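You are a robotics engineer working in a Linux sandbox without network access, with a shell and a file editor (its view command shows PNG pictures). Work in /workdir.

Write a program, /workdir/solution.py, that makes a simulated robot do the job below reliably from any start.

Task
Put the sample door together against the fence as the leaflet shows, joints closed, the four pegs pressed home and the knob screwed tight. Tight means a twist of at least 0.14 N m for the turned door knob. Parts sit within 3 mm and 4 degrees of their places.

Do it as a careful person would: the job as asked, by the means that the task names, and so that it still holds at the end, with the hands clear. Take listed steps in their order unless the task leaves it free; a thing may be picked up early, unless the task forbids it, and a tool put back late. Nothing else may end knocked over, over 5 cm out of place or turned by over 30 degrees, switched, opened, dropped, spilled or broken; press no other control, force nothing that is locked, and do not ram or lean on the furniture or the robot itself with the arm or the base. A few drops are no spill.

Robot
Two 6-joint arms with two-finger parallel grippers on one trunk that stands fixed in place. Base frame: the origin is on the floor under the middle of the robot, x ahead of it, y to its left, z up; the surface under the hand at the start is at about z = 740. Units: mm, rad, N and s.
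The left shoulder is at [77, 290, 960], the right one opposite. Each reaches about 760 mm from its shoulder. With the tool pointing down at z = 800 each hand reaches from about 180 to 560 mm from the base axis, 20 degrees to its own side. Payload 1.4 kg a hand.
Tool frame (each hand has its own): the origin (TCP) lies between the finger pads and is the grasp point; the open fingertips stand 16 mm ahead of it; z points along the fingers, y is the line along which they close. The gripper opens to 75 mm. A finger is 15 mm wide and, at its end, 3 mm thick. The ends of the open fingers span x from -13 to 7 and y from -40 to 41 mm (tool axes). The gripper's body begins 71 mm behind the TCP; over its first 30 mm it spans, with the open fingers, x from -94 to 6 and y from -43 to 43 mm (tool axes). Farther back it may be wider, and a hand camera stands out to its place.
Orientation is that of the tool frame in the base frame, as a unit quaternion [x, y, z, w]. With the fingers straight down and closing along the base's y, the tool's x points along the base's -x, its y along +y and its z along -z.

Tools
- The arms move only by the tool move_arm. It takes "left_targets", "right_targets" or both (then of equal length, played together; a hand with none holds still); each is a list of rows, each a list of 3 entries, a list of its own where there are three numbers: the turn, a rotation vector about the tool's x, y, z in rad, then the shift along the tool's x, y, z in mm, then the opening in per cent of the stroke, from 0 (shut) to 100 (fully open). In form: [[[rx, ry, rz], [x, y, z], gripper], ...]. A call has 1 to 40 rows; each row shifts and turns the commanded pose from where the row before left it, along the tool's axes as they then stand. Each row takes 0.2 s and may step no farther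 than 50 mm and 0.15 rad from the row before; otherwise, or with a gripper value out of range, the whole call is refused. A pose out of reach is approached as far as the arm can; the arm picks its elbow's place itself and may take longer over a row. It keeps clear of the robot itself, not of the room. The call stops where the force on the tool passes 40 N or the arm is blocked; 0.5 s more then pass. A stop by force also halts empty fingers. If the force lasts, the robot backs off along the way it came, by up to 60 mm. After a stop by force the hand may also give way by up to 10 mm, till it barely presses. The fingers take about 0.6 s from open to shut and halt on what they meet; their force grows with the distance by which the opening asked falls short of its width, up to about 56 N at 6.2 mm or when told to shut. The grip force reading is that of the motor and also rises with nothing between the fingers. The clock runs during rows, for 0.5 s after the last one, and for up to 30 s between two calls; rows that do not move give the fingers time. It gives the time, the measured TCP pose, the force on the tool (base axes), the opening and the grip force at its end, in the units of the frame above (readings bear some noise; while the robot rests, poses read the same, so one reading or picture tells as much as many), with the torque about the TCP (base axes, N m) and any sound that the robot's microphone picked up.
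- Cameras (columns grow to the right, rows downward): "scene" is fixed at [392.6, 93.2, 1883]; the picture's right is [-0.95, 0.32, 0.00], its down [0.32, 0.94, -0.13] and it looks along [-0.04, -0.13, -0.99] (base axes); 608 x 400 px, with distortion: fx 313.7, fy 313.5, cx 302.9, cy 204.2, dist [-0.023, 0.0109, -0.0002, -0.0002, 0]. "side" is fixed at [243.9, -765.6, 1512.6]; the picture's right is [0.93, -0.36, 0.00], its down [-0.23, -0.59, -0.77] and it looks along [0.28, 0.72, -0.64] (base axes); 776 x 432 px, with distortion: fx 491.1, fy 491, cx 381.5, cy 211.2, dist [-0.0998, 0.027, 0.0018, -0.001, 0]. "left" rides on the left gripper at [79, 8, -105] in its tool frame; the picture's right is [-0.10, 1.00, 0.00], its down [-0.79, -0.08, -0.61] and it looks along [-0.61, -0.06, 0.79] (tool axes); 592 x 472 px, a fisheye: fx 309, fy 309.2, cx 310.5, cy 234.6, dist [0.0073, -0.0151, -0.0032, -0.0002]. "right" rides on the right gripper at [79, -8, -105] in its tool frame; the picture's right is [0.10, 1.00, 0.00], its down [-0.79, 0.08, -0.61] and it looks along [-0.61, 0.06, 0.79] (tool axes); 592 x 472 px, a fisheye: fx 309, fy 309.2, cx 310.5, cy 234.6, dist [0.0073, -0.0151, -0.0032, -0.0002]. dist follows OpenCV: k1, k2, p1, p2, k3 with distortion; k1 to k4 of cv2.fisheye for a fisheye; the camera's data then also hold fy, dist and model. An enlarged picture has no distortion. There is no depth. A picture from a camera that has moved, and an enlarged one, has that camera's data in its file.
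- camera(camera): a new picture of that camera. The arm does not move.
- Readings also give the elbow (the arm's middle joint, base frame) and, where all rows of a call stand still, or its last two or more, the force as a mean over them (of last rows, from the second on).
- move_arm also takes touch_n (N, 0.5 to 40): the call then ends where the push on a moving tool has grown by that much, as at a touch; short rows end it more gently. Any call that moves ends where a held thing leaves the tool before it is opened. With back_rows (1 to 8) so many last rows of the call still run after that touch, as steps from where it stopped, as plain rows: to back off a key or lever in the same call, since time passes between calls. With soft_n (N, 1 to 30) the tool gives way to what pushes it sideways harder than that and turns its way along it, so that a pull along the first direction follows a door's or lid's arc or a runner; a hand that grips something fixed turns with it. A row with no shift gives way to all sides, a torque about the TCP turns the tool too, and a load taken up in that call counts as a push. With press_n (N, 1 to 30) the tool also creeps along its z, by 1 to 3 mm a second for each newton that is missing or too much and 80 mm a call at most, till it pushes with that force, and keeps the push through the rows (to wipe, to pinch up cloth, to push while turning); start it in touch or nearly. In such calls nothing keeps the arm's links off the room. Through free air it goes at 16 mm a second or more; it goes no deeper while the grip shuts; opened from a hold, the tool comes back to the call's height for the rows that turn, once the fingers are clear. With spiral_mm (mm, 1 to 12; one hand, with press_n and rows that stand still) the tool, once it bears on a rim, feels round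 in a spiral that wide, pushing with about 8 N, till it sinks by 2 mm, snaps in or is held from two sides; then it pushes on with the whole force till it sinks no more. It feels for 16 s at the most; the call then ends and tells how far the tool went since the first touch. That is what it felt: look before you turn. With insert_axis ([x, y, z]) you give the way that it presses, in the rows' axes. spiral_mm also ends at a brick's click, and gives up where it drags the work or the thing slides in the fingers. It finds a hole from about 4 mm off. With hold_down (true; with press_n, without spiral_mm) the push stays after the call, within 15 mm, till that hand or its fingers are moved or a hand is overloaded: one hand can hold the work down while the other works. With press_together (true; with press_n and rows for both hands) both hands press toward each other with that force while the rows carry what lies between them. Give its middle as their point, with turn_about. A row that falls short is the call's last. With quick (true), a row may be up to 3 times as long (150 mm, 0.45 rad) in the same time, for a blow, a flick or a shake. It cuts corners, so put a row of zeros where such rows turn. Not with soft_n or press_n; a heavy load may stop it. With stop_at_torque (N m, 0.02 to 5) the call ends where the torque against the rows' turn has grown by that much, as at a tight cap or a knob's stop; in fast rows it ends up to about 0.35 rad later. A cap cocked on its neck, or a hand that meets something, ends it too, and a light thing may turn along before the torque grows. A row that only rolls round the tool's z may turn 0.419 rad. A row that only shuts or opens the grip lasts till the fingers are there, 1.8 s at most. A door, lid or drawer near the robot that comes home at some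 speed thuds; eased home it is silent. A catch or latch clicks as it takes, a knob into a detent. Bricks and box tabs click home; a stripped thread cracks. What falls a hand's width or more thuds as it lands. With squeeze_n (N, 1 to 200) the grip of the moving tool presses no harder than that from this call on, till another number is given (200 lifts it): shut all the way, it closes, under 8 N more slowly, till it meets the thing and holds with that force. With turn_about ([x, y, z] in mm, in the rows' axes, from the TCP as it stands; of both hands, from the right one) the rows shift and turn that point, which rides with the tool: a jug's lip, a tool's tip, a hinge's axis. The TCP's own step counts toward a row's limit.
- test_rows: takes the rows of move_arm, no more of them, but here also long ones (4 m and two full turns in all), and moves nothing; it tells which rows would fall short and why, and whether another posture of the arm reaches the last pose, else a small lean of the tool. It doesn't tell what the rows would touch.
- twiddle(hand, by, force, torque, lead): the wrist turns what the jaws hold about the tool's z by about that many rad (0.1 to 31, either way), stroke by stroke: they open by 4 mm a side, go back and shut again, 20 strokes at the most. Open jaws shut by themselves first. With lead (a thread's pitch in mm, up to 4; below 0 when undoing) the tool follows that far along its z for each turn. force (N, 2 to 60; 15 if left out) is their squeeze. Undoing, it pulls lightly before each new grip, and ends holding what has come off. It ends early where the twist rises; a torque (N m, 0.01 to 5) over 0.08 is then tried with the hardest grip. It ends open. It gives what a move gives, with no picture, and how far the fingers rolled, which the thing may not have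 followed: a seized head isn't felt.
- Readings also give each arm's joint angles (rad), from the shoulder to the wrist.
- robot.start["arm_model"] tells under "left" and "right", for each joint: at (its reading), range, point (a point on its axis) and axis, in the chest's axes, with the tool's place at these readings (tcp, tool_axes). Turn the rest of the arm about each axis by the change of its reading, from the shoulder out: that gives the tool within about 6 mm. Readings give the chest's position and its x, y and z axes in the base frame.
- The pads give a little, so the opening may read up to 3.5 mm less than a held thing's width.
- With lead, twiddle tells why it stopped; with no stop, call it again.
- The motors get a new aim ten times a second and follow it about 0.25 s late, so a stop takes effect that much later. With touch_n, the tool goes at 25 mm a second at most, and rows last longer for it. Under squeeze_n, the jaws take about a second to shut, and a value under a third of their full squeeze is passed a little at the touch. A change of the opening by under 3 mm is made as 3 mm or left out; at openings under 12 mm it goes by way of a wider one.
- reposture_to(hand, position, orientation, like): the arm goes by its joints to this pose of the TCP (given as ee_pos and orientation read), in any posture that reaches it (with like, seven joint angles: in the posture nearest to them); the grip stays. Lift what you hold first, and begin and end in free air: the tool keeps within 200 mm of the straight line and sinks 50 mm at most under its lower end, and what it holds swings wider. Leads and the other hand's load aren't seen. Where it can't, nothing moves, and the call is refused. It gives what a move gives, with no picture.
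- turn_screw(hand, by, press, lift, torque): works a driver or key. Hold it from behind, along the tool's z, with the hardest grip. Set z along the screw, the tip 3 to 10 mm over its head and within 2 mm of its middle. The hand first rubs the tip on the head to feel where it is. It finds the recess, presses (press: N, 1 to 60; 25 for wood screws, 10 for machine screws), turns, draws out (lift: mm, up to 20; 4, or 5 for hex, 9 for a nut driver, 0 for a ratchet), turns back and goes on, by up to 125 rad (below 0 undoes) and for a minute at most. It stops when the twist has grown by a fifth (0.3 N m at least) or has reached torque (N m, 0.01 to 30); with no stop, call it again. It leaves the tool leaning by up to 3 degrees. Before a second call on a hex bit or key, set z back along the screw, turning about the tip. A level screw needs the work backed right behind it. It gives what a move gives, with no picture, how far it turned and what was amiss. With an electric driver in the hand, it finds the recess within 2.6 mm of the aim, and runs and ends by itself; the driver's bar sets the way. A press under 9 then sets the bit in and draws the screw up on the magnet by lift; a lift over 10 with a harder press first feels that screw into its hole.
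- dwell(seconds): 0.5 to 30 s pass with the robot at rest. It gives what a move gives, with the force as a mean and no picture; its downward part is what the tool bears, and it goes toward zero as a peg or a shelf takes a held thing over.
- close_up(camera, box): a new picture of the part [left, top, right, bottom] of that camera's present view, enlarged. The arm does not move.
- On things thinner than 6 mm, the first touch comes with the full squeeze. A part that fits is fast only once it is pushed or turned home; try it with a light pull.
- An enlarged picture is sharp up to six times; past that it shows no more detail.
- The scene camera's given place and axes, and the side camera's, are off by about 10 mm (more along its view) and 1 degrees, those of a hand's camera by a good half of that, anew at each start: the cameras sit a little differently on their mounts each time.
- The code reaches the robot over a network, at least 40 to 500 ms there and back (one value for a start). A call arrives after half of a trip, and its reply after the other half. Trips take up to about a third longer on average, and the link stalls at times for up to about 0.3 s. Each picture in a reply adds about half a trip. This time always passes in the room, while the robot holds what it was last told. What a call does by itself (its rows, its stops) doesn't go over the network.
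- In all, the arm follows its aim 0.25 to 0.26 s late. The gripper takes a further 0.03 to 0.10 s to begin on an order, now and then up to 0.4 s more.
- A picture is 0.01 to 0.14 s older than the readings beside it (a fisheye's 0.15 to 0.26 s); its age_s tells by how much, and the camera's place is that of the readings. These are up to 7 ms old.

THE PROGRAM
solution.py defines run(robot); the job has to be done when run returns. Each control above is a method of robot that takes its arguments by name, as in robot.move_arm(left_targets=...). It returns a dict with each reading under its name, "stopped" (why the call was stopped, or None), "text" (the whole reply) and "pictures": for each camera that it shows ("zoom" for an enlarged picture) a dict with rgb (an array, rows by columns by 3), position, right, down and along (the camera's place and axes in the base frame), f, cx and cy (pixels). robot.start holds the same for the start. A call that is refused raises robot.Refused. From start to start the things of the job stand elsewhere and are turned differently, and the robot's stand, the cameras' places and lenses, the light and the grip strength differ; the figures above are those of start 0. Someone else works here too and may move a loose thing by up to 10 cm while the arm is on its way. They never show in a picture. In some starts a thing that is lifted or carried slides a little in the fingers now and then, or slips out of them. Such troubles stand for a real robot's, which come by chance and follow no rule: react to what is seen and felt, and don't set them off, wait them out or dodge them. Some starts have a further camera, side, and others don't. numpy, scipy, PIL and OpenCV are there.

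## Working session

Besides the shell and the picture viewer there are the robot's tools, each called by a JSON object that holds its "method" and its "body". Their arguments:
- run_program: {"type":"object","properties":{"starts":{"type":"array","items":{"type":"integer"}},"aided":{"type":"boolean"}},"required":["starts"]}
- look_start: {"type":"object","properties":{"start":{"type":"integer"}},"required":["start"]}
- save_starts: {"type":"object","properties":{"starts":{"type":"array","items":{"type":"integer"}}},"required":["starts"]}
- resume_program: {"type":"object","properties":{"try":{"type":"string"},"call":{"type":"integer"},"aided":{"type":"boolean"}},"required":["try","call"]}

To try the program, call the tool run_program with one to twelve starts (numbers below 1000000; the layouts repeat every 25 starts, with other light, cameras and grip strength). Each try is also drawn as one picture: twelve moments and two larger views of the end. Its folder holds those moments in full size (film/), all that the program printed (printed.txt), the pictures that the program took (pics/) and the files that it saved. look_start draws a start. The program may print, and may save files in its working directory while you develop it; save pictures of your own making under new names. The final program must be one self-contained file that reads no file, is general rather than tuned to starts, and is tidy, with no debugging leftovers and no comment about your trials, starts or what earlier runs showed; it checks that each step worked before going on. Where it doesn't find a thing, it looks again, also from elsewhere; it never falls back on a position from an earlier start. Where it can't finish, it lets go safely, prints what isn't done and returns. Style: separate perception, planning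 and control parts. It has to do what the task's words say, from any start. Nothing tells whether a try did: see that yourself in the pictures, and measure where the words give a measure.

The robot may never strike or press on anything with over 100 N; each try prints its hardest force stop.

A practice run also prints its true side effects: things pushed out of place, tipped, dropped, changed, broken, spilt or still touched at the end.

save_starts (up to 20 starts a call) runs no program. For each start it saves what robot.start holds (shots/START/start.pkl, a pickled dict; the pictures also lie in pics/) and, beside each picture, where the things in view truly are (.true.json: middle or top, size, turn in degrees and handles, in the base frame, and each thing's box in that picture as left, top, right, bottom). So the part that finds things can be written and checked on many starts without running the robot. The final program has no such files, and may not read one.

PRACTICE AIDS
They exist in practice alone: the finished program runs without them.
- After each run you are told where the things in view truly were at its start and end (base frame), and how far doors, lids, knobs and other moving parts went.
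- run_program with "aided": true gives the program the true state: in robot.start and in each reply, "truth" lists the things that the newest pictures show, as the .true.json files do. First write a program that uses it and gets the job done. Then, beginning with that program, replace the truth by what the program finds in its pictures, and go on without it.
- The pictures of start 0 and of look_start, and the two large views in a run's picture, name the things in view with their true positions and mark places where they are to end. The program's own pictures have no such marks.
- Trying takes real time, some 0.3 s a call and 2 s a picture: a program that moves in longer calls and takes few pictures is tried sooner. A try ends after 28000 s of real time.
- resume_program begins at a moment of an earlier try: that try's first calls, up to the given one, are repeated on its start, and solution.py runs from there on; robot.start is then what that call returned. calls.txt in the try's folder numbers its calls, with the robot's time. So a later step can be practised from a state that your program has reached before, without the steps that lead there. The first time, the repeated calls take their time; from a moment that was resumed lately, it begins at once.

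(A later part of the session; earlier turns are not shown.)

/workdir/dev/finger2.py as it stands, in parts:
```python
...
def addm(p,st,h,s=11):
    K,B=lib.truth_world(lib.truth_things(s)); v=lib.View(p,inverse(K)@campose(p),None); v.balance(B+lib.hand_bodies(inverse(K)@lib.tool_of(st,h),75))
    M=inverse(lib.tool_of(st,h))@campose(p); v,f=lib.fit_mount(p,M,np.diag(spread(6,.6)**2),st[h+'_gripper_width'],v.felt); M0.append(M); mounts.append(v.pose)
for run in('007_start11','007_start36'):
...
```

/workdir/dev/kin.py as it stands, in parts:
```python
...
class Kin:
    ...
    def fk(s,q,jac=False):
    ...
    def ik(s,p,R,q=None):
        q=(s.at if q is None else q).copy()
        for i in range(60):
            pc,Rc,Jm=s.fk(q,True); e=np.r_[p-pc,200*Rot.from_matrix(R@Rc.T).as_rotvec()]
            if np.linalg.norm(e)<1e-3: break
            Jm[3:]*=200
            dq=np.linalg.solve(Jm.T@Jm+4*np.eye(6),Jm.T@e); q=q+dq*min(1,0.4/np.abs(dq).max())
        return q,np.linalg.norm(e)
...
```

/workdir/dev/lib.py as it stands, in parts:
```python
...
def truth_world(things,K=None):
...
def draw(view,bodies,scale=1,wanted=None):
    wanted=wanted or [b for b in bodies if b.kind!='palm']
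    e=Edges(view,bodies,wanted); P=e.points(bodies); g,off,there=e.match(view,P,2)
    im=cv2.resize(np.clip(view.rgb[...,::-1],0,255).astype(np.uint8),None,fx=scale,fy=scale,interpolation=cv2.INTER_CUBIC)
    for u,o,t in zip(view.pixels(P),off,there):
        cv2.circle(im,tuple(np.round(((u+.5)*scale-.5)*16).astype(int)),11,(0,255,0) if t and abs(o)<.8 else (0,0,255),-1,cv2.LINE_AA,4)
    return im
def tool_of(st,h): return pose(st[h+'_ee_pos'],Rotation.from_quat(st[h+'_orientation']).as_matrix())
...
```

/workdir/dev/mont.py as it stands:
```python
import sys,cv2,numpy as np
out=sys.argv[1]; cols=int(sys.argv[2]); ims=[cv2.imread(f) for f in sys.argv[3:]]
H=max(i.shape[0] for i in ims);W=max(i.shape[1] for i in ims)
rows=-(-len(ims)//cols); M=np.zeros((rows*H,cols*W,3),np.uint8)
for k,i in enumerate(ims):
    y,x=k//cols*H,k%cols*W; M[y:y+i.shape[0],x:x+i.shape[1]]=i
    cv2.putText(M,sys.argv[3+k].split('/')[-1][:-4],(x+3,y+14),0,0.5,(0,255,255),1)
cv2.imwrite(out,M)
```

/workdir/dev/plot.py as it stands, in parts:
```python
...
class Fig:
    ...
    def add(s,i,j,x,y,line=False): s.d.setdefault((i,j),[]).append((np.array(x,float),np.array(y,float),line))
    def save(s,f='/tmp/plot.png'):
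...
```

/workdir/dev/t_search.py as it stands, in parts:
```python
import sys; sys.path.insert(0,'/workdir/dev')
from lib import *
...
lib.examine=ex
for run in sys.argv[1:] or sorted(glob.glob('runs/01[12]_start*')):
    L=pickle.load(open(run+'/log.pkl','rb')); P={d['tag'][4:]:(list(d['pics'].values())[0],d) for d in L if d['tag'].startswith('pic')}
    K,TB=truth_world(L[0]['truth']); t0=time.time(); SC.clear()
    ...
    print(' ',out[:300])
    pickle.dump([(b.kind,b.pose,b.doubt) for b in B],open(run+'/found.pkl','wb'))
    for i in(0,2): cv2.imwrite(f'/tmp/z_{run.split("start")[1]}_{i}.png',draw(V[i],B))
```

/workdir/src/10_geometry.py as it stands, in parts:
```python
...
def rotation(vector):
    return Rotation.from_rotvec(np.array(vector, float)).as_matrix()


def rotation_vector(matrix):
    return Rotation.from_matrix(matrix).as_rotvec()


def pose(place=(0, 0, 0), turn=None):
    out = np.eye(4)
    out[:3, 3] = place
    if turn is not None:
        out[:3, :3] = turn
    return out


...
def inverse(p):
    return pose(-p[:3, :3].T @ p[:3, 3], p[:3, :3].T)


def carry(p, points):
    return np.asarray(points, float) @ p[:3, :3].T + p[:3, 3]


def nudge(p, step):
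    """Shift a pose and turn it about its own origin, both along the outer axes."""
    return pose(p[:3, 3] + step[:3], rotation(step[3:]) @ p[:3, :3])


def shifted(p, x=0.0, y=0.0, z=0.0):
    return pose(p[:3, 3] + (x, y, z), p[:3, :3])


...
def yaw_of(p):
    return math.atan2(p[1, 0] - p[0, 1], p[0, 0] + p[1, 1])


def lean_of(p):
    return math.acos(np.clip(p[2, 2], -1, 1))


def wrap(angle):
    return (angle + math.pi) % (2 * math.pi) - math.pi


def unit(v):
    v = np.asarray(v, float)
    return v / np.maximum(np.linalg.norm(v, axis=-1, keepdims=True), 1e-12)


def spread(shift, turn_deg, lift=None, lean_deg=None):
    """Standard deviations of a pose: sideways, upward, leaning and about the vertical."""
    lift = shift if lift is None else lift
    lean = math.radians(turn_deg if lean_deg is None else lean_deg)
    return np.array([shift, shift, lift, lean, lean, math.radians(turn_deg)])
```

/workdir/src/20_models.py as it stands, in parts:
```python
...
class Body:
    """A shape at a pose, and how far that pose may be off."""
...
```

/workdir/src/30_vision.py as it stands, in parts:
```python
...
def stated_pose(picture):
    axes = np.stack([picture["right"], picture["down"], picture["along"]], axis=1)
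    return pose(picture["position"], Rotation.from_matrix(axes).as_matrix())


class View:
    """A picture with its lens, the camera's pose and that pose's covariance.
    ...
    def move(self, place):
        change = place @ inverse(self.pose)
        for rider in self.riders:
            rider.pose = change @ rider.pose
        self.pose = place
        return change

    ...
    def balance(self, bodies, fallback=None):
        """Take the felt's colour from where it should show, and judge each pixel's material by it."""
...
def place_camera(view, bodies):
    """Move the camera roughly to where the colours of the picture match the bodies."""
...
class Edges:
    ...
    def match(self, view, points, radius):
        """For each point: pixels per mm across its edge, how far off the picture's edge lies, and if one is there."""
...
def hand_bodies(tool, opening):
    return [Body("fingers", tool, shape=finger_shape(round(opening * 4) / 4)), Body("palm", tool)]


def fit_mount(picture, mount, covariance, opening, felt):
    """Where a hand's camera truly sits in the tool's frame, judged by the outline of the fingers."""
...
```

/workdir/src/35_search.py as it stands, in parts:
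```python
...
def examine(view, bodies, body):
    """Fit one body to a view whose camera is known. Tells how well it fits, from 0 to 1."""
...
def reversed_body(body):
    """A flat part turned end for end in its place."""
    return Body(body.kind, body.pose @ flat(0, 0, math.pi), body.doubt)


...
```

```bash
cd /workdir; cat > dev/t_hand.py <<'E'
import sys; sys.path.insert(0,'/workdir/dev')
from lib import *
import glob
for run in sys.argv[1:] or sorted(glob.glob('runs/01[12]_start*')):
    L=pickle.load(open(run+'/log.pkl','rb')); P={d['tag'][4:]:(list(d['pics'].items())[0],d) for d in L if d['tag'].startswith('pic')}
    K,TB=truth_world(L[0]['truth']); B=[Body(*b) for b in pickle.load(open(run+'/found.pkl','rb'))]; M={}; out=run[5:]
    for tag,((h,p),d) in P.items():
        if h not in('left','right'): continue
        st=d['state']; w=st[h+'_gripper_width']; C=inverse(K)@stated_pose(p); T=inverse(K)@tool_of(st,h)
        v=View(p,C,np.diag(spread(14,3)**2),hand_bodies(T,w)); v.balance(B+v.riders)
        if h not in M: vm,fm=fit_mount(p,inverse(T)@C,np.diag(spread(6,.4)**2),w,v.felt); M[h]=vm.pose; out+=f' mount {fm.share:.2f}'
        for r in v.riders: r.pose=C@inverse(M[h])
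        A=B+v.riders; place_camera(v,A); v.balance(A); S=[b for b in B if b.doubt is None or b.doubt[3]<.01]; f=Fit(v,A,S,{v:C}); out+=f' | {tag} {f.share:.2f}'
        if tag.startswith('part'):
            t=L[0]['truth'][int(tag[4:])]; c=carry(inverse(K),t['centre']); b=min(B[1:],key=lambda b:np.linalg.norm(b.middle-c)); O=[x for x in B if x is not b]
            o=[Body(b.kind,b.pose,spread(4,3,4,9) if t['tilt']>2 else b.doubt)]; o.append(reversed_body(o[0])); sc=[examine(v,O,x) for x in o]; k=int(np.argmax(sc)); B[B.index(b)]=b=o[k]
            tb=min(TB[1:],key=lambda b:np.linalg.norm(b.middle-c)); out+=f' {b.kind[:5]} {sc[0]:.2f}/{sc[1]:.2f} {(b.middle-c).round(1)} y{np.degrees(wrap(yaw_of(b.pose)-yaw_of(tb.pose))):.0f} l{np.degrees(lean_of(b.pose)):.0f}/{t["tilt"]}'
        cv2.imwrite(f'/tmp/h_{run.split("start")[1]}_{tag}.png',draw(v,B+v.riders,1.5))
    print(out)
E
python3 dev/t_hand.py; python3 dev/mont.py /tmp/m1.png 2 /tmp/h_1_part3.png /tmp/h_6_part1.png
```

```text
011_start12 mount 0.96 | mid_right 0.62 | part0 0.56 tongu 0.63/0.45 [ 1.9  1.3 -2.5] y1 l22/19 | part1 0.70 rail 0.78/0.45 [-0.5  0.2  0. ] y-0 l0/0 | part2 0.80 rail 0.74/0.47 [-0.4  0.1  0. ] y-0 l0/0 mount 0.98 | mid_left 0.54 | part3 0.55 board 0.43/0.24 [0.1 1.5 0. ] y0 l0/0
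012_start1 mount 0.99 | mid_right 0.64 | part0 0.74 tongu 0.74/0.17 [-0.2 -0.9  0.5] y-0 l0/0 | part1 0.79 rail 0.80/0.52 [-0.3  0.4 -0. ] y-0 l0/0 | part2 0.83 rail 0.75/0.57 [-0.4  0.5  0. ] y-0 l0/0 mount 0.93 | mid_left 0.66 | part3 0.55 board 0.58/0.65 [ 1.7  1.9 -4.8] y0 l20/33
012_start13 mount 0.99 | mid_right 0.66 | part0 0.71 tongu 0.63/0.47 [ 1.  -0.3  0.5] y0 l0/0 | part1 0.76 rail 0.70/0.51 [-0.6  0.4  0. ] y-0 l0/0 | part2 0.74 rail 0.57/0.50 [-0.1  0.1  0. ] y-0 l0/0 mount 0.98 | mid_left 0.66 | part3 0.70 board 0.55/0.41 [ 0.5  0.5 -0.1] y0 l14/16
012_start15 mount 0.97 | mid_right 0.68 | part0 0.77 tongu 0.73/0.24 [-0.3 -0.9  0.5] y-0 l0/0 | part1 0.80 rail 0.74/0.45 [-0.5  0.4 -0. ] y-0 l0/0 | part2 0.88 rail 0.78/0.46 [-0.3  0.3  0. ] y-0 l0/0 mount 0.99 | mid_left 0.65 | part3 0.70 board 0.56/0.33 [0.6 1.  0. ] y0 l0/0
012_start5 mount 0.94 | mid_right 0.68 | part0 0.76 tongu 0.73/0.23 [-0.2 -0.1  0.5] y0 l0/0 | part1 0.84 rail 0.75/0.58 [-0.4  0.4  0. ] y-0 l0/0 | part2 0.77 rail 0.72/0.35 [ 0.2 -0.2 -0.2] y0 l0/0 mount 0.95 | mid_left 0.65 | part3 0.68 board 0.48/0.43 [0.8 0.6 0.2] y0 l1/0 | part5 0.69 board 0.63/0.39 [0.4 0.9 0. ] y0 l0/0
012_start6 mount 0.98 | mid_right 0.64 | part0 0.77 tongu 0.78/0.22 [-0.3 -0.6  0.5] y0 l0/0 | part1 0.83 rail 0.86/0.65 [-0.5  0.1  0. ] y-0 l0/0 | part2 0.79 rail 0.60/0.80 [-0.6  0.4  0. ] y-0 l0/0 mount 0.98 | mid_left 0.69 | part3 0.68 board 0.56/0.24 [0.7 0.9 0. ] y0 l0/0
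012_start8 mount 0.94 | mid_right 0.67 | part0 0.78 tongu 0.72/0.29 [-1.4  0.4  0.5] y0 l0/0 | part1 0.83 rail 0.79/0.62 [-0.   0.7  0. ] y-0 l0/0 | part2 0.86 rail 0.81/0.63 [-0.2  0.5  0. ] y-0 l0/0 mount 0.73 | mid_left 0.65 | part3 0.67 board 0.66/0.26 [ 1.5 -0.2 -2.5] y1 l19/18
```

View /tmp/m1.png

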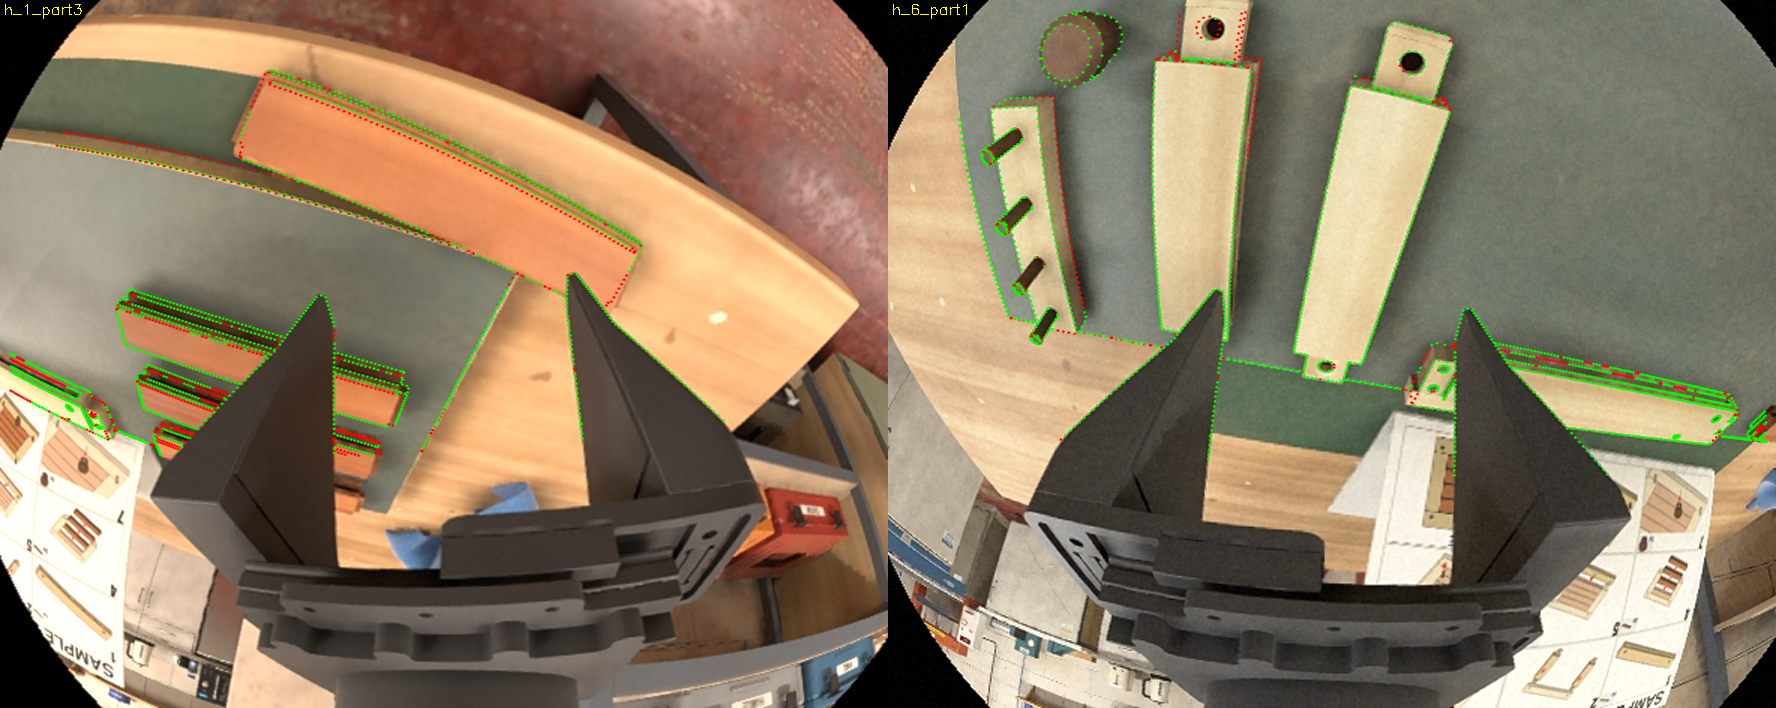

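```bash
cd /workdir
cat > /tmp/a.py <<'E'
import sys,pickle; sys.path.insert(0,'dev')
from lib import *
from kin import *
from plot import Fig
f=Fig(3,6,280,230)
L=pickle.load(open('runs/009_start11/log.pkl','rb')); h='right'; k=Kin(L[0],h); X={}
for d in L[3:]:
    if d['tag'].startswith('pic'): continue
    q=np.array(d[h+'_joint angles'])[J]; T=tool_of(d,h); q=k.ik(T[:3,3],T[:3,:3],q)[0]; qc=k.ik(*d['cmd'][h],q)[0]; Jm=k.fk(q,True)[2]
    F=d.get(h+'_mean force',d[h+'_wrist_force']); tau=Jm[:3].T@F/1000+Jm[3:].T@d[h+'_torque']
    X.setdefault(d['tag'],[]).append(np.r_[np.degrees(qc-q),tau,np.degrees(q)])
for t in('hyst0','hyst1','down','push'):
    x=np.array(X[t])
    for j in range(6):
        f.add(0 if t[0]=='h' else 1,j,x[:,j],x[:,6+j],True)
        if t[0]=='h': f.add(2,j,x[:,12+j]-x[:,12+j].mean(),x[:,j],True)
    print(t,[round(np.polyfit(np.radians(x[:,j]),x[:,6+j],1)[0],1) for j in range(6)])
f.save()
E
python3 /tmp/a.py
```

```text
hyst0 [np.float64(-16.5), np.float64(-10.6), np.float64(-21.8), np.float64(1.4), np.float64(2.1), np.float64(-3.7)]
hyst1 [np.float64(-25.0), np.float64(-16.5), np.float64(-33.3), np.float64(-6.0), np.float64(3.4), np.float64(-2.8)]
down [np.float64(-22.3), np.float64(-52.2), np.float64(-39.9), np.float64(-9.7), np.float64(-16.9), np.float64(2.2)]
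push [np.float64(-9.3), np.float64(-10.8), np.float64(5.8), np.float64(-7.3), np.float64(-2.0), np.float64(-4.1)]
```

View /tmp/plot.png

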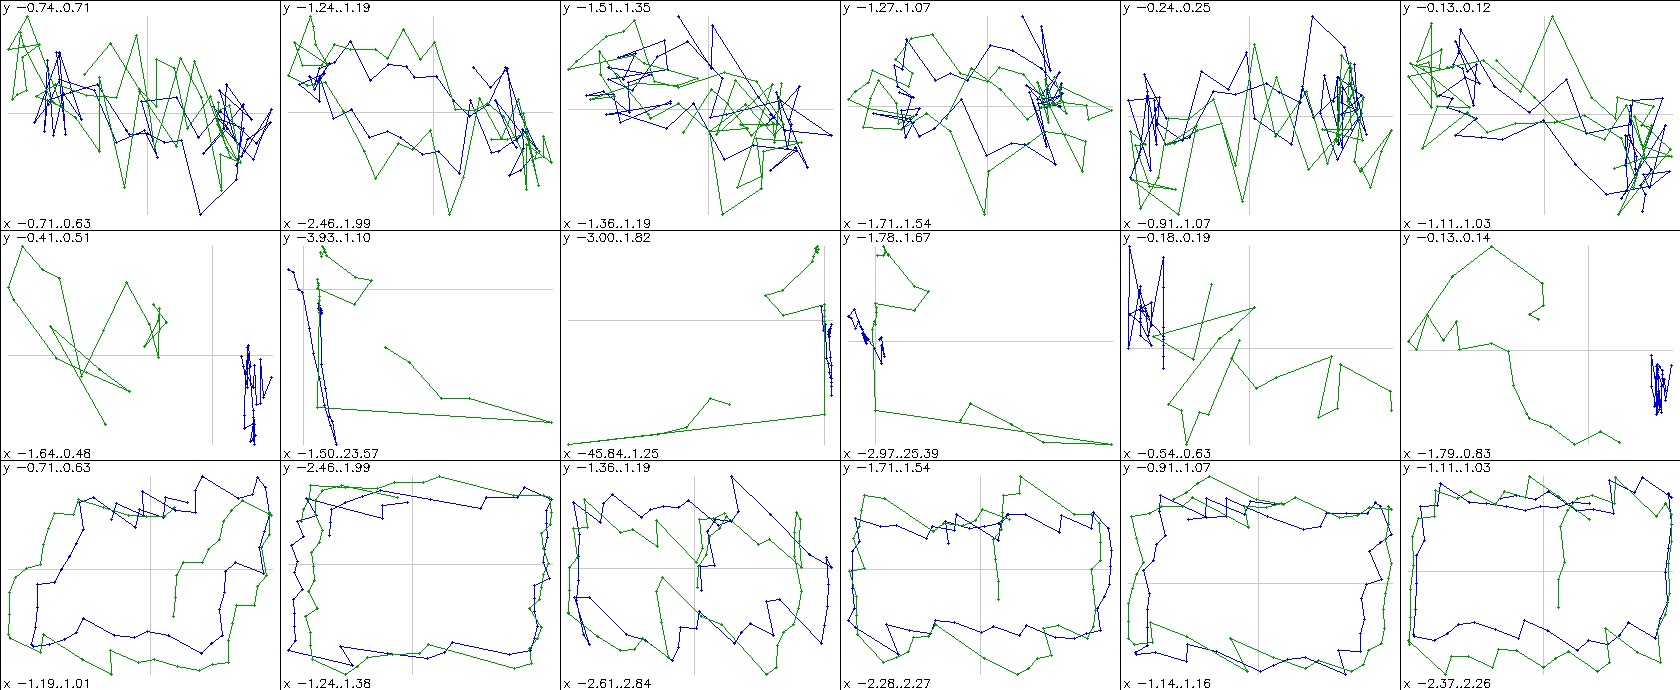

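```bash
cd /workdir; python3 - <<'E'
import pickle,glob,re
keys={}
for f in glob.glob('runs/*/log.pkl'):
    for d in pickle.load(open(f,'rb')):
        for k,v in d.items():
            if not re.match(r'(left|right)_|chest|^(t|tag|cmd|pics|state|truth|text|arm_model|taken)$',k) and v is not None: keys.setdefault(re.sub(r'[-\d.]+','#',k+' => '+str(v))[:200],f)
for k,f in keys.items(): print(k,f[5:14])
E
cat > src/50_arm.py <<'E'

# ----------------------------------------------------------------------------
# Control: the arms
# ----------------------------------------------------------------------------

JOINTS = [0, 1, 3, 4, 5, 6]
STIFFNESS = np.array([80.0, 80.0, 80.0, 10.0, 10.0, 10.0]) * 1000
FRICTION_LAG = np.radians([0.5, 1.8, 0.8, 1.0, 0.8, 0.8])
SLIP_NOISE = np.radians([0.1, 0.12, 0.16, 0.16, 0.13, 0.13])
STRAIGHTEST_ELBOW = 0.6
STROKE = 75.0


class Trouble(Exception):
    """A step didn't work out."""


class Chain:
    """An arm's kinematics, as the robot states them."""

    def __init__(self, start, side):
        model = start["arm_model"][side]
        chest = pose(start["chest position"], Rotation.from_matrix(np.transpose(start["chest axes"])).as_matrix())
        self.zero = np.array(model["at"])[JOINTS]
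        self.low, self.high = np.array(model["range"])[JOINTS].T
        self.low[2] = STRAIGHTEST_ELBOW - 0.1
        self.pivots = carry(chest, np.array(model["point"])[JOINTS])
        self.axes = unit(np.array(model["axis"])[JOINTS]) @ chest[:3, :3].T
        self.tool = chest @ pose(model["tcp"], Rotation.from_matrix(np.transpose(model["tool_axes"])).as_matrix())

    def frames(self, joints):
        """The tool's pose, and each joint's axis and a point on it."""
        link, axes, pivots = np.eye(4), [], []
        for axis, pivot, turn in zip(self.axes, self.pivots, rotation(self.axes * (joints - self.zero)[:, None])):
            axes.append(link[:3, :3] @ axis)
            pivots.append(carry(link, pivot))
            link = link @ pose(pivot - turn @ pivot, turn)
        return link @ self.tool, np.array(axes), np.array(pivots)

    def place(self, joints):
        return self.frames(joints)[0]

    def jacobian(self, joints, point=(0, 0, 0)):
        """How a point of the tool shifts, and how the tool turns, with each joint."""
        tool, axes, pivots = self.frames(joints)
        return np.vstack([np.cross(axes, carry(tool, point) - pivots).T, axes.T])

    def solve(self, target, joints):
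        """The joints for a pose, from nearby ones; None if there are none."""
        scale = np.array([1, 1, 1, 200, 200, 200])
        for _ in range(25):
            tool, axes, pivots = self.frames(joints)
            error = gap(tool, target) * scale
            if np.linalg.norm(error) < 0.005:
                return joints
            slopes = np.vstack([np.cross(axes, tool[:3, 3] - pivots).T, axes.T]) * scale[:, None]
            step = np.linalg.solve(slopes.T @ slopes + 4 * np.eye(6), slopes.T @ error)
            joints = joints + step * min(1, 0.6 / np.abs(step).max())
        return None

    def margin(self, joints):
        return float(np.minimum(joints - self.low, self.high - joints).min())

    def weights(self, joints):
        """About how the arm's own weight loads each joint (N m)."""
        tool, axes, pivots = self.frames(joints)
        masses = np.array([0, 1.4, 1.0, 0.45, 0.4, 0.8])
        centres = (pivots + np.vstack([pivots[1:], tool[:3, 3]])) / 2
        return np.array([masses[j:] @ np.cross(centres[j:] - pivots[j], (0, 0, -0.00981)) @ axes[j] for j in range(6)])


class Calibration:
    """Where an arm's tool truly is over the kit, learnt from its camera (a Kalman filter).

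    The unknowns are the kit's pose, the tool's pose on the wrist, and for each
    joint an offset, its give under weight, its play and a passing error.
    """

    PASSING = np.radians([0.15, 0.1, 0.12, 0.15, 0.15, 0.15])

    def __init__(self, chain, kit):
        self.chain = chain
        self.kit = kit
        self.state = np.zeros(36)
        self.covariance = np.diag(np.concatenate([
            spread(20, 1.5, 2, 0.2), spread(4, 0.7), np.radians(np.full(6, 2.0)),
            (0.0001, 0.002, 0.002, 0.005, 0.01, 0.001), np.radians([0.25, 0.06, 0.08, 0.08, 0.08, 0.08]),
            self.PASSING]) ** 2)
        self.seen_at = chain.zero

    def kept(self, joints):
        """How much of the passing error is left this far from the last picture."""
        return math.exp(-np.linalg.norm(joints - self.seen_at) / 0.5)

    def factors(self, joints, play):
        return np.hstack([np.eye(6), np.diag(self.chain.weights(joints)), np.diag(play), np.eye(6) * self.kept(joints)])

    def frames(self):
        return nudge(self.kit, self.state[:6]), nudge(np.eye(4), self.state[6:12])

    def tool(self, joints, play):
        kit, wrist = self.frames()
        return inverse(kit) @ self.chain.place(joints + self.factors(joints, play) @ self.state[12:]) @ wrist

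    def joints(self, target, near, play=np.zeros(6)):
        """The readings at which the tool truly has a pose; None if there are none."""
        kit, wrist = self.frames()
        true = self.chain.solve(kit @ target @ inverse(wrist), near)
        if true is None:
            return None
        readings = true - self.factors(true, play) @ self.state[12:]
        return true - self.factors(readings, play) @ self.state[12:]

    def expect(self, joints, play, mount):
        """Get ready for a picture from here. Gives the camera's pose and its covariance."""
        kept = self.kept(joints)
        self.state[30:] *= kept
        self.covariance[30:] *= kept
        self.covariance[:, 30:] *= kept
        self.covariance[30:, 30:] += np.diag(self.PASSING ** 2) * (1.2 - kept ** 2)
        self.seen_at = joints
        camera, state = self.tool(joints, play) @ mount, self.state
        self.slopes = np.empty((6, len(state)))
        for index, step in enumerate(1e-5 * np.eye(len(state))):
            self.state = state + step
            self.slopes[:, index] = gap(camera, self.tool(joints, play) @ mount) / 1e-5
        self.state, self.camera = state, camera
        return camera, self.slopes @ self.covariance @ self.slopes.T

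    def learn(self, camera, covariance):
        """Take in what the picture made of the expected camera."""
        expected = self.slopes @ self.covariance @ self.slopes.T
        gain = self.covariance @ self.slopes.T @ np.linalg.inv(expected)
        self.state = self.state + gain @ gap(self.camera, camera)
        self.covariance = self.covariance - gain @ (expected - covariance) @ gain.T


class Lag:
    """By how much each joint stays behind its command (a Kalman filter).

    The unknowns are each joint's bias, its lag from friction, and the force
    that resists the tool while it pushes.
    """

    def __init__(self):
        self.state = np.r_[np.zeros(6), FRICTION_LAG, 0]
        self.covariance = np.diag(np.r_[np.radians(np.full(6, 0.5)), 0.25 * FRICTION_LAG, 0] ** 2)
        self.play = np.zeros(6)

    @property
    def force(self):
        return float(self.state[12])

    def lead(self, direction):
        return self.state[:6] + self.state[6:12] * direction

    def forget(self, doubt):
        self.covariance[:6, :6] += np.diag(doubt ** 2)

    def learn(self, lag, moved, give):
        """Take in the lag after a move. Give is each joint's lag per newton of resistance."""
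        self.forget(math.radians(0.06) + math.radians(0.3) * min(np.linalg.norm(moved), 1.0) + 0 * lag)
        self.covariance[12] = self.covariance[:, 12] = 0
        self.state[12], self.covariance[12, 12] = (self.state[12], 5.0 ** 2) if give.any() else (0, 0)
        sliding = np.abs(moved) > np.radians([0.3, 0.12, 0.12, 0.12, 0.12, 0.12])
        before = self.state, self.covariance
        for _ in range(3):
            stretch = (lag - self.state[:6] - give * self.state[12]) / self.state[6:12]
            direction = np.where(sliding, np.sign(moved), np.where(np.abs(stretch) > 1, np.sign(stretch), 0))
            rows = np.hstack([np.eye(6), np.diag(direction), give[:, None]])
            noise = np.where(direction != 0, SLIP_NOISE, 1.5 * FRICTION_LAG) + 0.1 * np.abs(give * self.state[12])
            gain = before[1] @ rows.T @ np.linalg.inv(rows @ before[1] @ rows.T + np.diag(noise ** 2))
            self.state = before[0] + gain @ (lag - rows @ before[0])
            self.covariance = before[1] - gain @ rows @ before[1]
        self.state[6:12] = np.clip(self.state[6:12], 0.5 * FRICTION_LAG, 2 * FRICTION_LAG)
        self.play = np.where(sliding, direction, np.clip(stretch, -1, 1))


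class Arm:
    """Moves one hand to true poses over the kit, in spite of soft joints with friction."""

    def __init__(self, robot, side):
        self.robot = robot
        self.side = side
        self.chain = Chain(robot.start, side)
        self.joints = np.array(robot.start[f"{side}_joint angles"])[JOINTS]
        self.read(robot.start)
        self.command = self.joints
        self.grip = 100.0
        self.lag = Lag()
        self.calibration = None
        self.stated_mount = inverse(self.reading) @ stated_pose(robot.start["pictures"][side])
        self.mount = None

    def read(self, reply):
        turn = Rotation.from_quat(reply[f"{self.side}_orientation"]).as_matrix()
        self.opening = reply[f"{self.side}_gripper_width"]
        self.reply = reply
        self.follow(pose(reply[f"{self.side}_ee_pos"], turn), np.array(reply[f"{self.side}_joint angles"])[JOINTS])

    def follow(self, reading, near):
        self.reading = reading
        joints = self.chain.solve(reading, near)
        self.joints = near if joints is None else joints

    @property
    def tool(self):
        return self.calibration.tool(self.joints, self.lag.play)

    def joints_for(self, target, near=None):
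        joints = self.calibration.joints(target, self.joints if near is None else near, self.lag.play)
        if joints is None or self.chain.margin(joints) < 0:
            raise Trouble(f"the {self.side} arm can't reach {np.round(target[:3, 3])}")
        return joints

    def give(self, joints, direction, point):
        """By how much each joint yields to one newton against a point of the tool."""
        direction = self.calibration.frames()[0][:3, :3] @ direction
        return self.chain.jacobian(joints, point)[:3].T @ direction / STIFFNESS

    def send(self, commands, rest=0, give=np.zeros(6), **options):
        """Run through joint commands, one a row, and stand still for some more rows."""
        rows, last = [], self.command
        for command in [*commands, *[commands[-1] if len(commands) else last] * rest]:
            whole = gap(self.chain.place(last), self.chain.place(command))
            count = int(max(np.linalg.norm(whole[:3]) / 40, np.linalg.norm(whole[3:]) / 0.13)) + 1
            stops = [self.chain.place(joints) for joints in np.linspace(last, command, count + 1)]
            for a, b in zip(stops, stops[1:]):
                step = inverse(a) @ b
                rows.append([rotation_vector(step[:3, :3]).tolist(), step[:3, 3].tolist(), float(self.grip)])
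            last = command
        before = self.joints
        for first in range(0, len(rows), 40):
            self.read(self.robot.move_arm(**{f"{self.side}_targets": rows[first:first + 40]}, **options))
            if self.reply["stopped"]:
                self.find_command()
                raise Trouble(f"the {self.side} arm stopped: {self.reply['stopped']}")
        self.command = last
        return before

    def find_command(self):
        """After the robot has moved the command by itself, take it to lie where the arm is."""
        self.command = self.joints + self.lag.lead(0)
        self.lag.forget(np.radians(np.full(6, 2.0)))

    def run(self, path, rest=0, give=np.zeros(6), force=0.0):
        """Follow a path of joint readings, leading each joint by its lag."""
        commands, last, lead = [], self.joints, self.command - self.joints - give * self.lag.force
        for joints in path:
            lead = np.where(np.abs(joints - last) > 1e-4, self.lag.lead(np.sign(joints - last)), lead)
            if not commands and len(path) > 1:
                commands.append(last + lead + give * force)
            commands.append(joints + lead + give * force)
            last = joints
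        before = self.send(commands, rest)
        self.lag.learn(self.command - self.joints, self.last_motion(before, path), give)

    def last_motion(self, before, path):
        """How far each joint went since it last turned round."""
        start = before.copy()
        for joint, values in enumerate(np.vstack([before, *path]).T):
            steps = np.sign(np.diff(values)) * (np.abs(np.diff(values)) > 1e-4)
            turns = np.flatnonzero(steps * steps[np.flatnonzero(steps)[-1]] < 0) if steps.any() else []
            if len(turns):
                start[joint] = values[turns[-1] + 1]
        return self.joints - start

    def swing(self, goal, pace=30.0):
        """Go to joint readings, every joint at its own even pace, easing in and out."""
        whole = gap(self.chain.place(self.joints), self.chain.place(goal))
        count = int(1.3 * max(np.linalg.norm(whole[:3]), 300 * np.linalg.norm(whole[3:])) / pace) + 3
        shares = np.arange(1, count + 1) / count
        shares = 0.3 * shares + 0.7 * (3 * shares ** 2 - 2 * shares ** 3)
        self.run(self.joints + shares[:, None] * (goal - self.joints), rest=1)

    def line(self, target, pace=8.0, give=np.zeros(6), force=0.0):
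        """Move the tool straight to a pose."""
        start = self.tool
        whole = gap(start, target)
        count = int(max(np.linalg.norm(whole[:3]), 150 * np.linalg.norm(whole[3:])) / pace) + 1
        path = [self.joints]
        for share in np.arange(1, count + 1) / count:
            path.append(self.joints_for(nudge(start, whole * share), path[-1]))
        self.run(path[1:], int(count > 1), give, force)

    def error(self, target, point):
        """The step that would bring a point of the tool to where the target has it."""
        return gap(self.tool @ pose(point), target @ pose(point))

    def correction(self, error, tolerance, point):
        """The joint steps that best remove an error. Moving a joint at all adds its slip noise."""
        turn = self.calibration.frames()[0][:3, :3].T
        slopes = np.kron(np.eye(2), turn) @ self.chain.jacobian(self.joints, point) / tolerance[:, None]
        wanted = error / tolerance
        noise = (slopes ** 2).sum(axis=0) * SLIP_NOISE ** 2
        best, lowest = None, math.inf
        for chosen in itertools.product((False, True), repeat=6):
            chosen, step = np.array(chosen), np.zeros(6)
            step[chosen] = np.linalg.lstsq(slopes[:, chosen], wanted, rcond=None)[0]
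            cost = np.sum((wanted - slopes @ step) ** 2) + noise[chosen].sum()
            if chosen.any() and cost < lowest and np.all(np.abs(step[chosen]) > 0.7 * SLIP_NOISE[chosen]):
                best, lowest = step, cost
        return best

    def settle(self, target, tolerance, point=(0, 0, 0), tries=10):
        """Correct the pose till a point of the tool is within the tolerance. Tells whether it is."""
        for _ in range(tries):
            error = self.error(target, point)
            step = self.correction(error, tolerance, point)
            if np.all(np.abs(error) <= tolerance) or step is None:
                return True
            self.run([self.joints + step], rest=int(np.abs(step).max() > 0.02))
        return bool(np.all(np.abs(self.error(target, point)) <= 1.5 * tolerance))

    def set_opening(self, opening, **options):
        self.grip = float(np.clip(100 * opening / STROKE, 0, 100))
        self.send([], 2, **options)
E
cat > dev/devlog.py <<'E'
"""dev: wrap the robot, log every call"""
import pickle,time,numpy as np
class Logged:
    def __init__(s,r): s._r=r; s.start=r.start; s.Refused=r.Refused; s.log=[]; s.n=0
    def __getattr__(s,name):
        f=getattr(s._r,name)
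        def call(**k):
            out=f(**k); s.n+=1
            s.log.append((name,k,{a:b for a,b in out.items() if a not in('pictures',)})); return out
        return call
E
cat > solution.py <<'E'
import sys
sys.path.insert(0,'/workdir/dev')
from lib import *
DOWN=np.diag([-1.,1,-1])
def ori(yaw,tilt): return rotation((0,0,np.radians(yaw)))@rotation((0,-np.radians(tilt),0))@DOWN
def run(robot):
    K,B=truth_world(robot.start['truth']); rng=np.random.default_rng(1); LOG=[]
    arms={h:Arm(robot,h) for h in('left','right')}
    for a in arms.values():
        a.calibration=Calibration(a.chain,K)
        def wrap_run(a=a,f=a.run):
            def g(path,*x,**k):
                q0,u0=a.joints,a.command; f(path,*x,**k); LOG.append(dict(h=a.side,q0=q0,u0=u0,goal=path[-1],q=a.joints,u=a.command,n=len(path),st=a.lag.state.copy(),F=a.reply[a.side+'_wrist_force']))
            return g
        a.run=wrap_run()
    L=arms['left']; L.swing(L.joints_for(inverse(K)@pose((180,508,1000),ori(60,0))))
    a=arms['right']; N=[]
    tol=spread(.5,.6,.5,.6)
    for i in range(22):
        x,y=rng.uniform(-110,100),rng.uniform(-300,0); r=np.hypot(*(carry(K,(x,y,0))[:2]-(60,-300))); tilt=np.clip((r-420)/4,0,40)
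        T=pose((x,y,110),ori(0 if tilt>0 else rng.choice([0,90]),tilt)); out=[]
        for kind,G in(('swing',T),('down',shifted(T,z=-30)),('fwd',shifted(T,x=6,z=-30))):
            n0=len(LOG)
            a.swing(a.joints_for(G)) if kind=='swing' else a.line(G)
            e=a.error(G,(0,0,0)); ok=a.settle(G,tol); out.append(f'{kind} {e[:3].round(1)} {len(LOG)-n0-1}{"" if ok else "!"}')
        print(round(tilt),*out)
    print(np.degrees(a.lag.state[:12]))
    pickle.dump(LOG,open('log.pkl','wb'))
E
```

```text
left joints allow a turn about the tool's z of => [#, #] 007_start
right joints allow a turn about the tool's z of => [#, #] 007_start
# times; it has an f, cx and cy of its own =>  007_start
left hand out of reach, approached as far as the arm can => row # (row #: the arm would meet the other arm; short by # mm and # rad) 007_start
right hand out of reach, approached as far as the arm can => row # (row #: joint # at its end (# is at the shoulder); short by # mm and # rad) 006_start
left hand out of reach, approached as far as the arm can => row # (row #: joint # at its end (# is at the shoulder); short by # mm and # rad) 012_start
right hand out of reach, approached as far as the arm can => row # (row #: the arm can't take that pose from this posture; short by # mm and # rad) 009_start
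```

{"method": "run_program", "body": {"starts": [11], "aided": true}}

```text
start 11: the program ran to its end; ended at 565 s after 519 calls; force stops 0; side effects: none; picture: runs/013_start11/film.png
truly, at the start (base frame, mm): tongued stile middle [344.0, -325.0, 771.0], turned 90.0 degrees; tenoned rail middle [500.0, -235.0, 766.0], turned -90.0 degrees; tenoned rail middle [500.0, -310.0, 766.0], turned -90.0 degrees; tongued board middle [350.0, 275.0, 766.0], turned -90.0 degrees; tongued board middle [424.0, 275.0, 766.0], turned -90.0 degrees; tongued board middle [498.0, 275.0, 766.0], turned -90.0 degrees; tongued board middle [572.0, 275.0, 766.0], turned -90.0 degrees; walnut peg middle [465.0, -405.0, 776.0], turned 0.0 degrees; walnut peg middle [503.0, -405.0, 776.0], turned 0.0 degrees; walnut peg middle [541.0, -405.0, 776.0], turned 0.0 degrees; walnut peg middle [579.0, -405.0, 776.0], turned 0.0 degrees; turned door knob middle [413.0, -386.0, 771.0], turned -163.0 degrees; sample door kit board middle [460.0, -30.0, 755.0], turned -90.0 degrees; grooved stile middle [572.0, -30.0, 766.0], turned -90.0 degrees
truly, at the end (base frame, mm): tongued stile middle [344.0, -325.0, 771.0], turned 90.0 degrees; tenoned rail middle [500.0, -235.0, 766.0], turned -90.0 degrees; tenoned rail middle [500.0, -310.0, 766.0], turned -90.0 degrees; tongued board middle [350.0, 275.0, 766.0], turned -90.0 degrees; tongued board middle [424.0, 275.0, 766.0], turned -90.0 degrees; tongued board middle [498.0, 275.0, 766.0], turned -90.0 degrees; tongued board middle [572.0, 275.0, 766.0], turned -90.0 degrees; walnut peg middle [465.0, -405.0, 776.0], turned 0.0 degrees; walnut peg middle [503.0, -405.0, 776.0], turned 0.0 degrees;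 walnut peg middle [541.0, -405.0, 776.0], turned 0.0 degrees; walnut peg middle [579.0, -405.0, 776.0], turned 0.0 degrees; turned door knob middle [413.0, -386.0, 771.0], turned -163.0 degrees; sample door kit board middle [460.0, -30.0, 755.0], turned -90.0 degrees; grooved stile middle [572.0, -30.0, 766.0], turned -90.0 degrees; sample door leaflet middle [753.0, -82.0, 873.0], turned -94.0 degrees
13 swing [ 3.5 -1.1  3.8] 10! down [ 2.9 -1.3 -3.6] 6 fwd [-0.4  0.8  1. ] 10
0 swing [-6.9 -1.3 -2.1] 4 down [-0.  -0.6 -0.3] 3 fwd [3.  0.6 1.2] 6
4 swing [0.3 1.  3.1] 3 down [-0.  -2.4 -4.8] 10! fwd [ 2.1 -0.2  0.8] 6
0 swing [-2.3  0.6 -0.7] 4 down [ 1.8 -0.6 -0.6] 7 fwd [6.8 2.6 6.1] 7
0 swing [-2.8  0.9 -4.9] 10 down [-1.1 -0.6 -0.1] 9 fwd [4.4 3.6 3.5] 2
0 swing [-0.3  0.9 -0. ] 1 down [-1.2 -3.  -3.4] 10! fwd [3.  1.2 2.5] 10
0 swing [-1.6  0.7 -3.2] 4 down [-0.  -2.7  0.8] 10! fwd [1.  0.7 4.9] 6
0 swing [-0.4  0.3  1. ] 7 down [ 0.8 -0.3 -2.3] 8 fwd [ 5.6 -1.   1.4] 10!
0 swing [ 1.1 -0.9 -0. ] 6 down [-3.   0.2 -5.7] 4 fwd [ 1.  -0.6  2.9] 7
13 swing [2.  2.  1.4] 9 down [ 0.1 -1.1 -2.8] 4 fwd [ 1.7 -0.9  2.2] 6
27 swing [1.  0.6 3.1] 8 down [ 2.  -1.6 -3.2] 10! fwd [-3.1 -1.8 -4.7] 3
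0 swing [-5.   1.4 -1. ] 10! down [-0.3 -0.9 -1.1] 5 fwd [0.3 0.9 3.1] 10
0 swing [1.9 3.1 9.8] 8 down [-1.3 -0.9 -1.9] 10! fwd [4.1 0.5 3.6] 10!
0 swing [ 0.4  0.2 -3.2] 9 down [3.3 0.4 2.3] 10! fwd [2.4 3.2 4.2] 10
15 swing [ 1.6 -0.2  0.8] 2 down [-2.   0.  -5.4] 1 fwd [3.9 0.5 4.4] 6
16 swing [-4.6  3.1 -2.5] 10! down [-0.6  1.4  3.9] 6 fwd [ 1.7 -0.6 -0.8] 4
0 swing [-0.3 -1.3  3.4] 10 down [-1.9  0.6 -4.1] 3 fwd [4.8 0.9 4.1] 5
15 swing [4.  0.9 4.5] 10! down [-3.3 -0.6 -3.5] 10 fwd [2.6 1.3 4.4] 4
0 swing [-4.3 -0.2 -2.2] 10! down [-2.  -1.5 -5.2] 5 fwd [1.6 0.9 1.6] 5
16 swing [2.5 1.1 0.9] 10 down [3.9 0.1 6.5] 5 fwd [-1.5 -0.3 -5.1] 10!
6 swing [ 3.2 -0.6  2.7] 10! down [ 0.6  0.3 -0.5] 1 fwd [3.7 0.4 3.9] 6
0 swing [-4.7 -1.9 -5.8] 7 down [-0.7 -0.7  0.4] 8 fwd [2.7 0.1 3.3] 2
[-0.02 -0.6  -0.66 -0.07  0.1   0.34  0.35  1.54  0.43  0.53  0.61  0.8 ]
```

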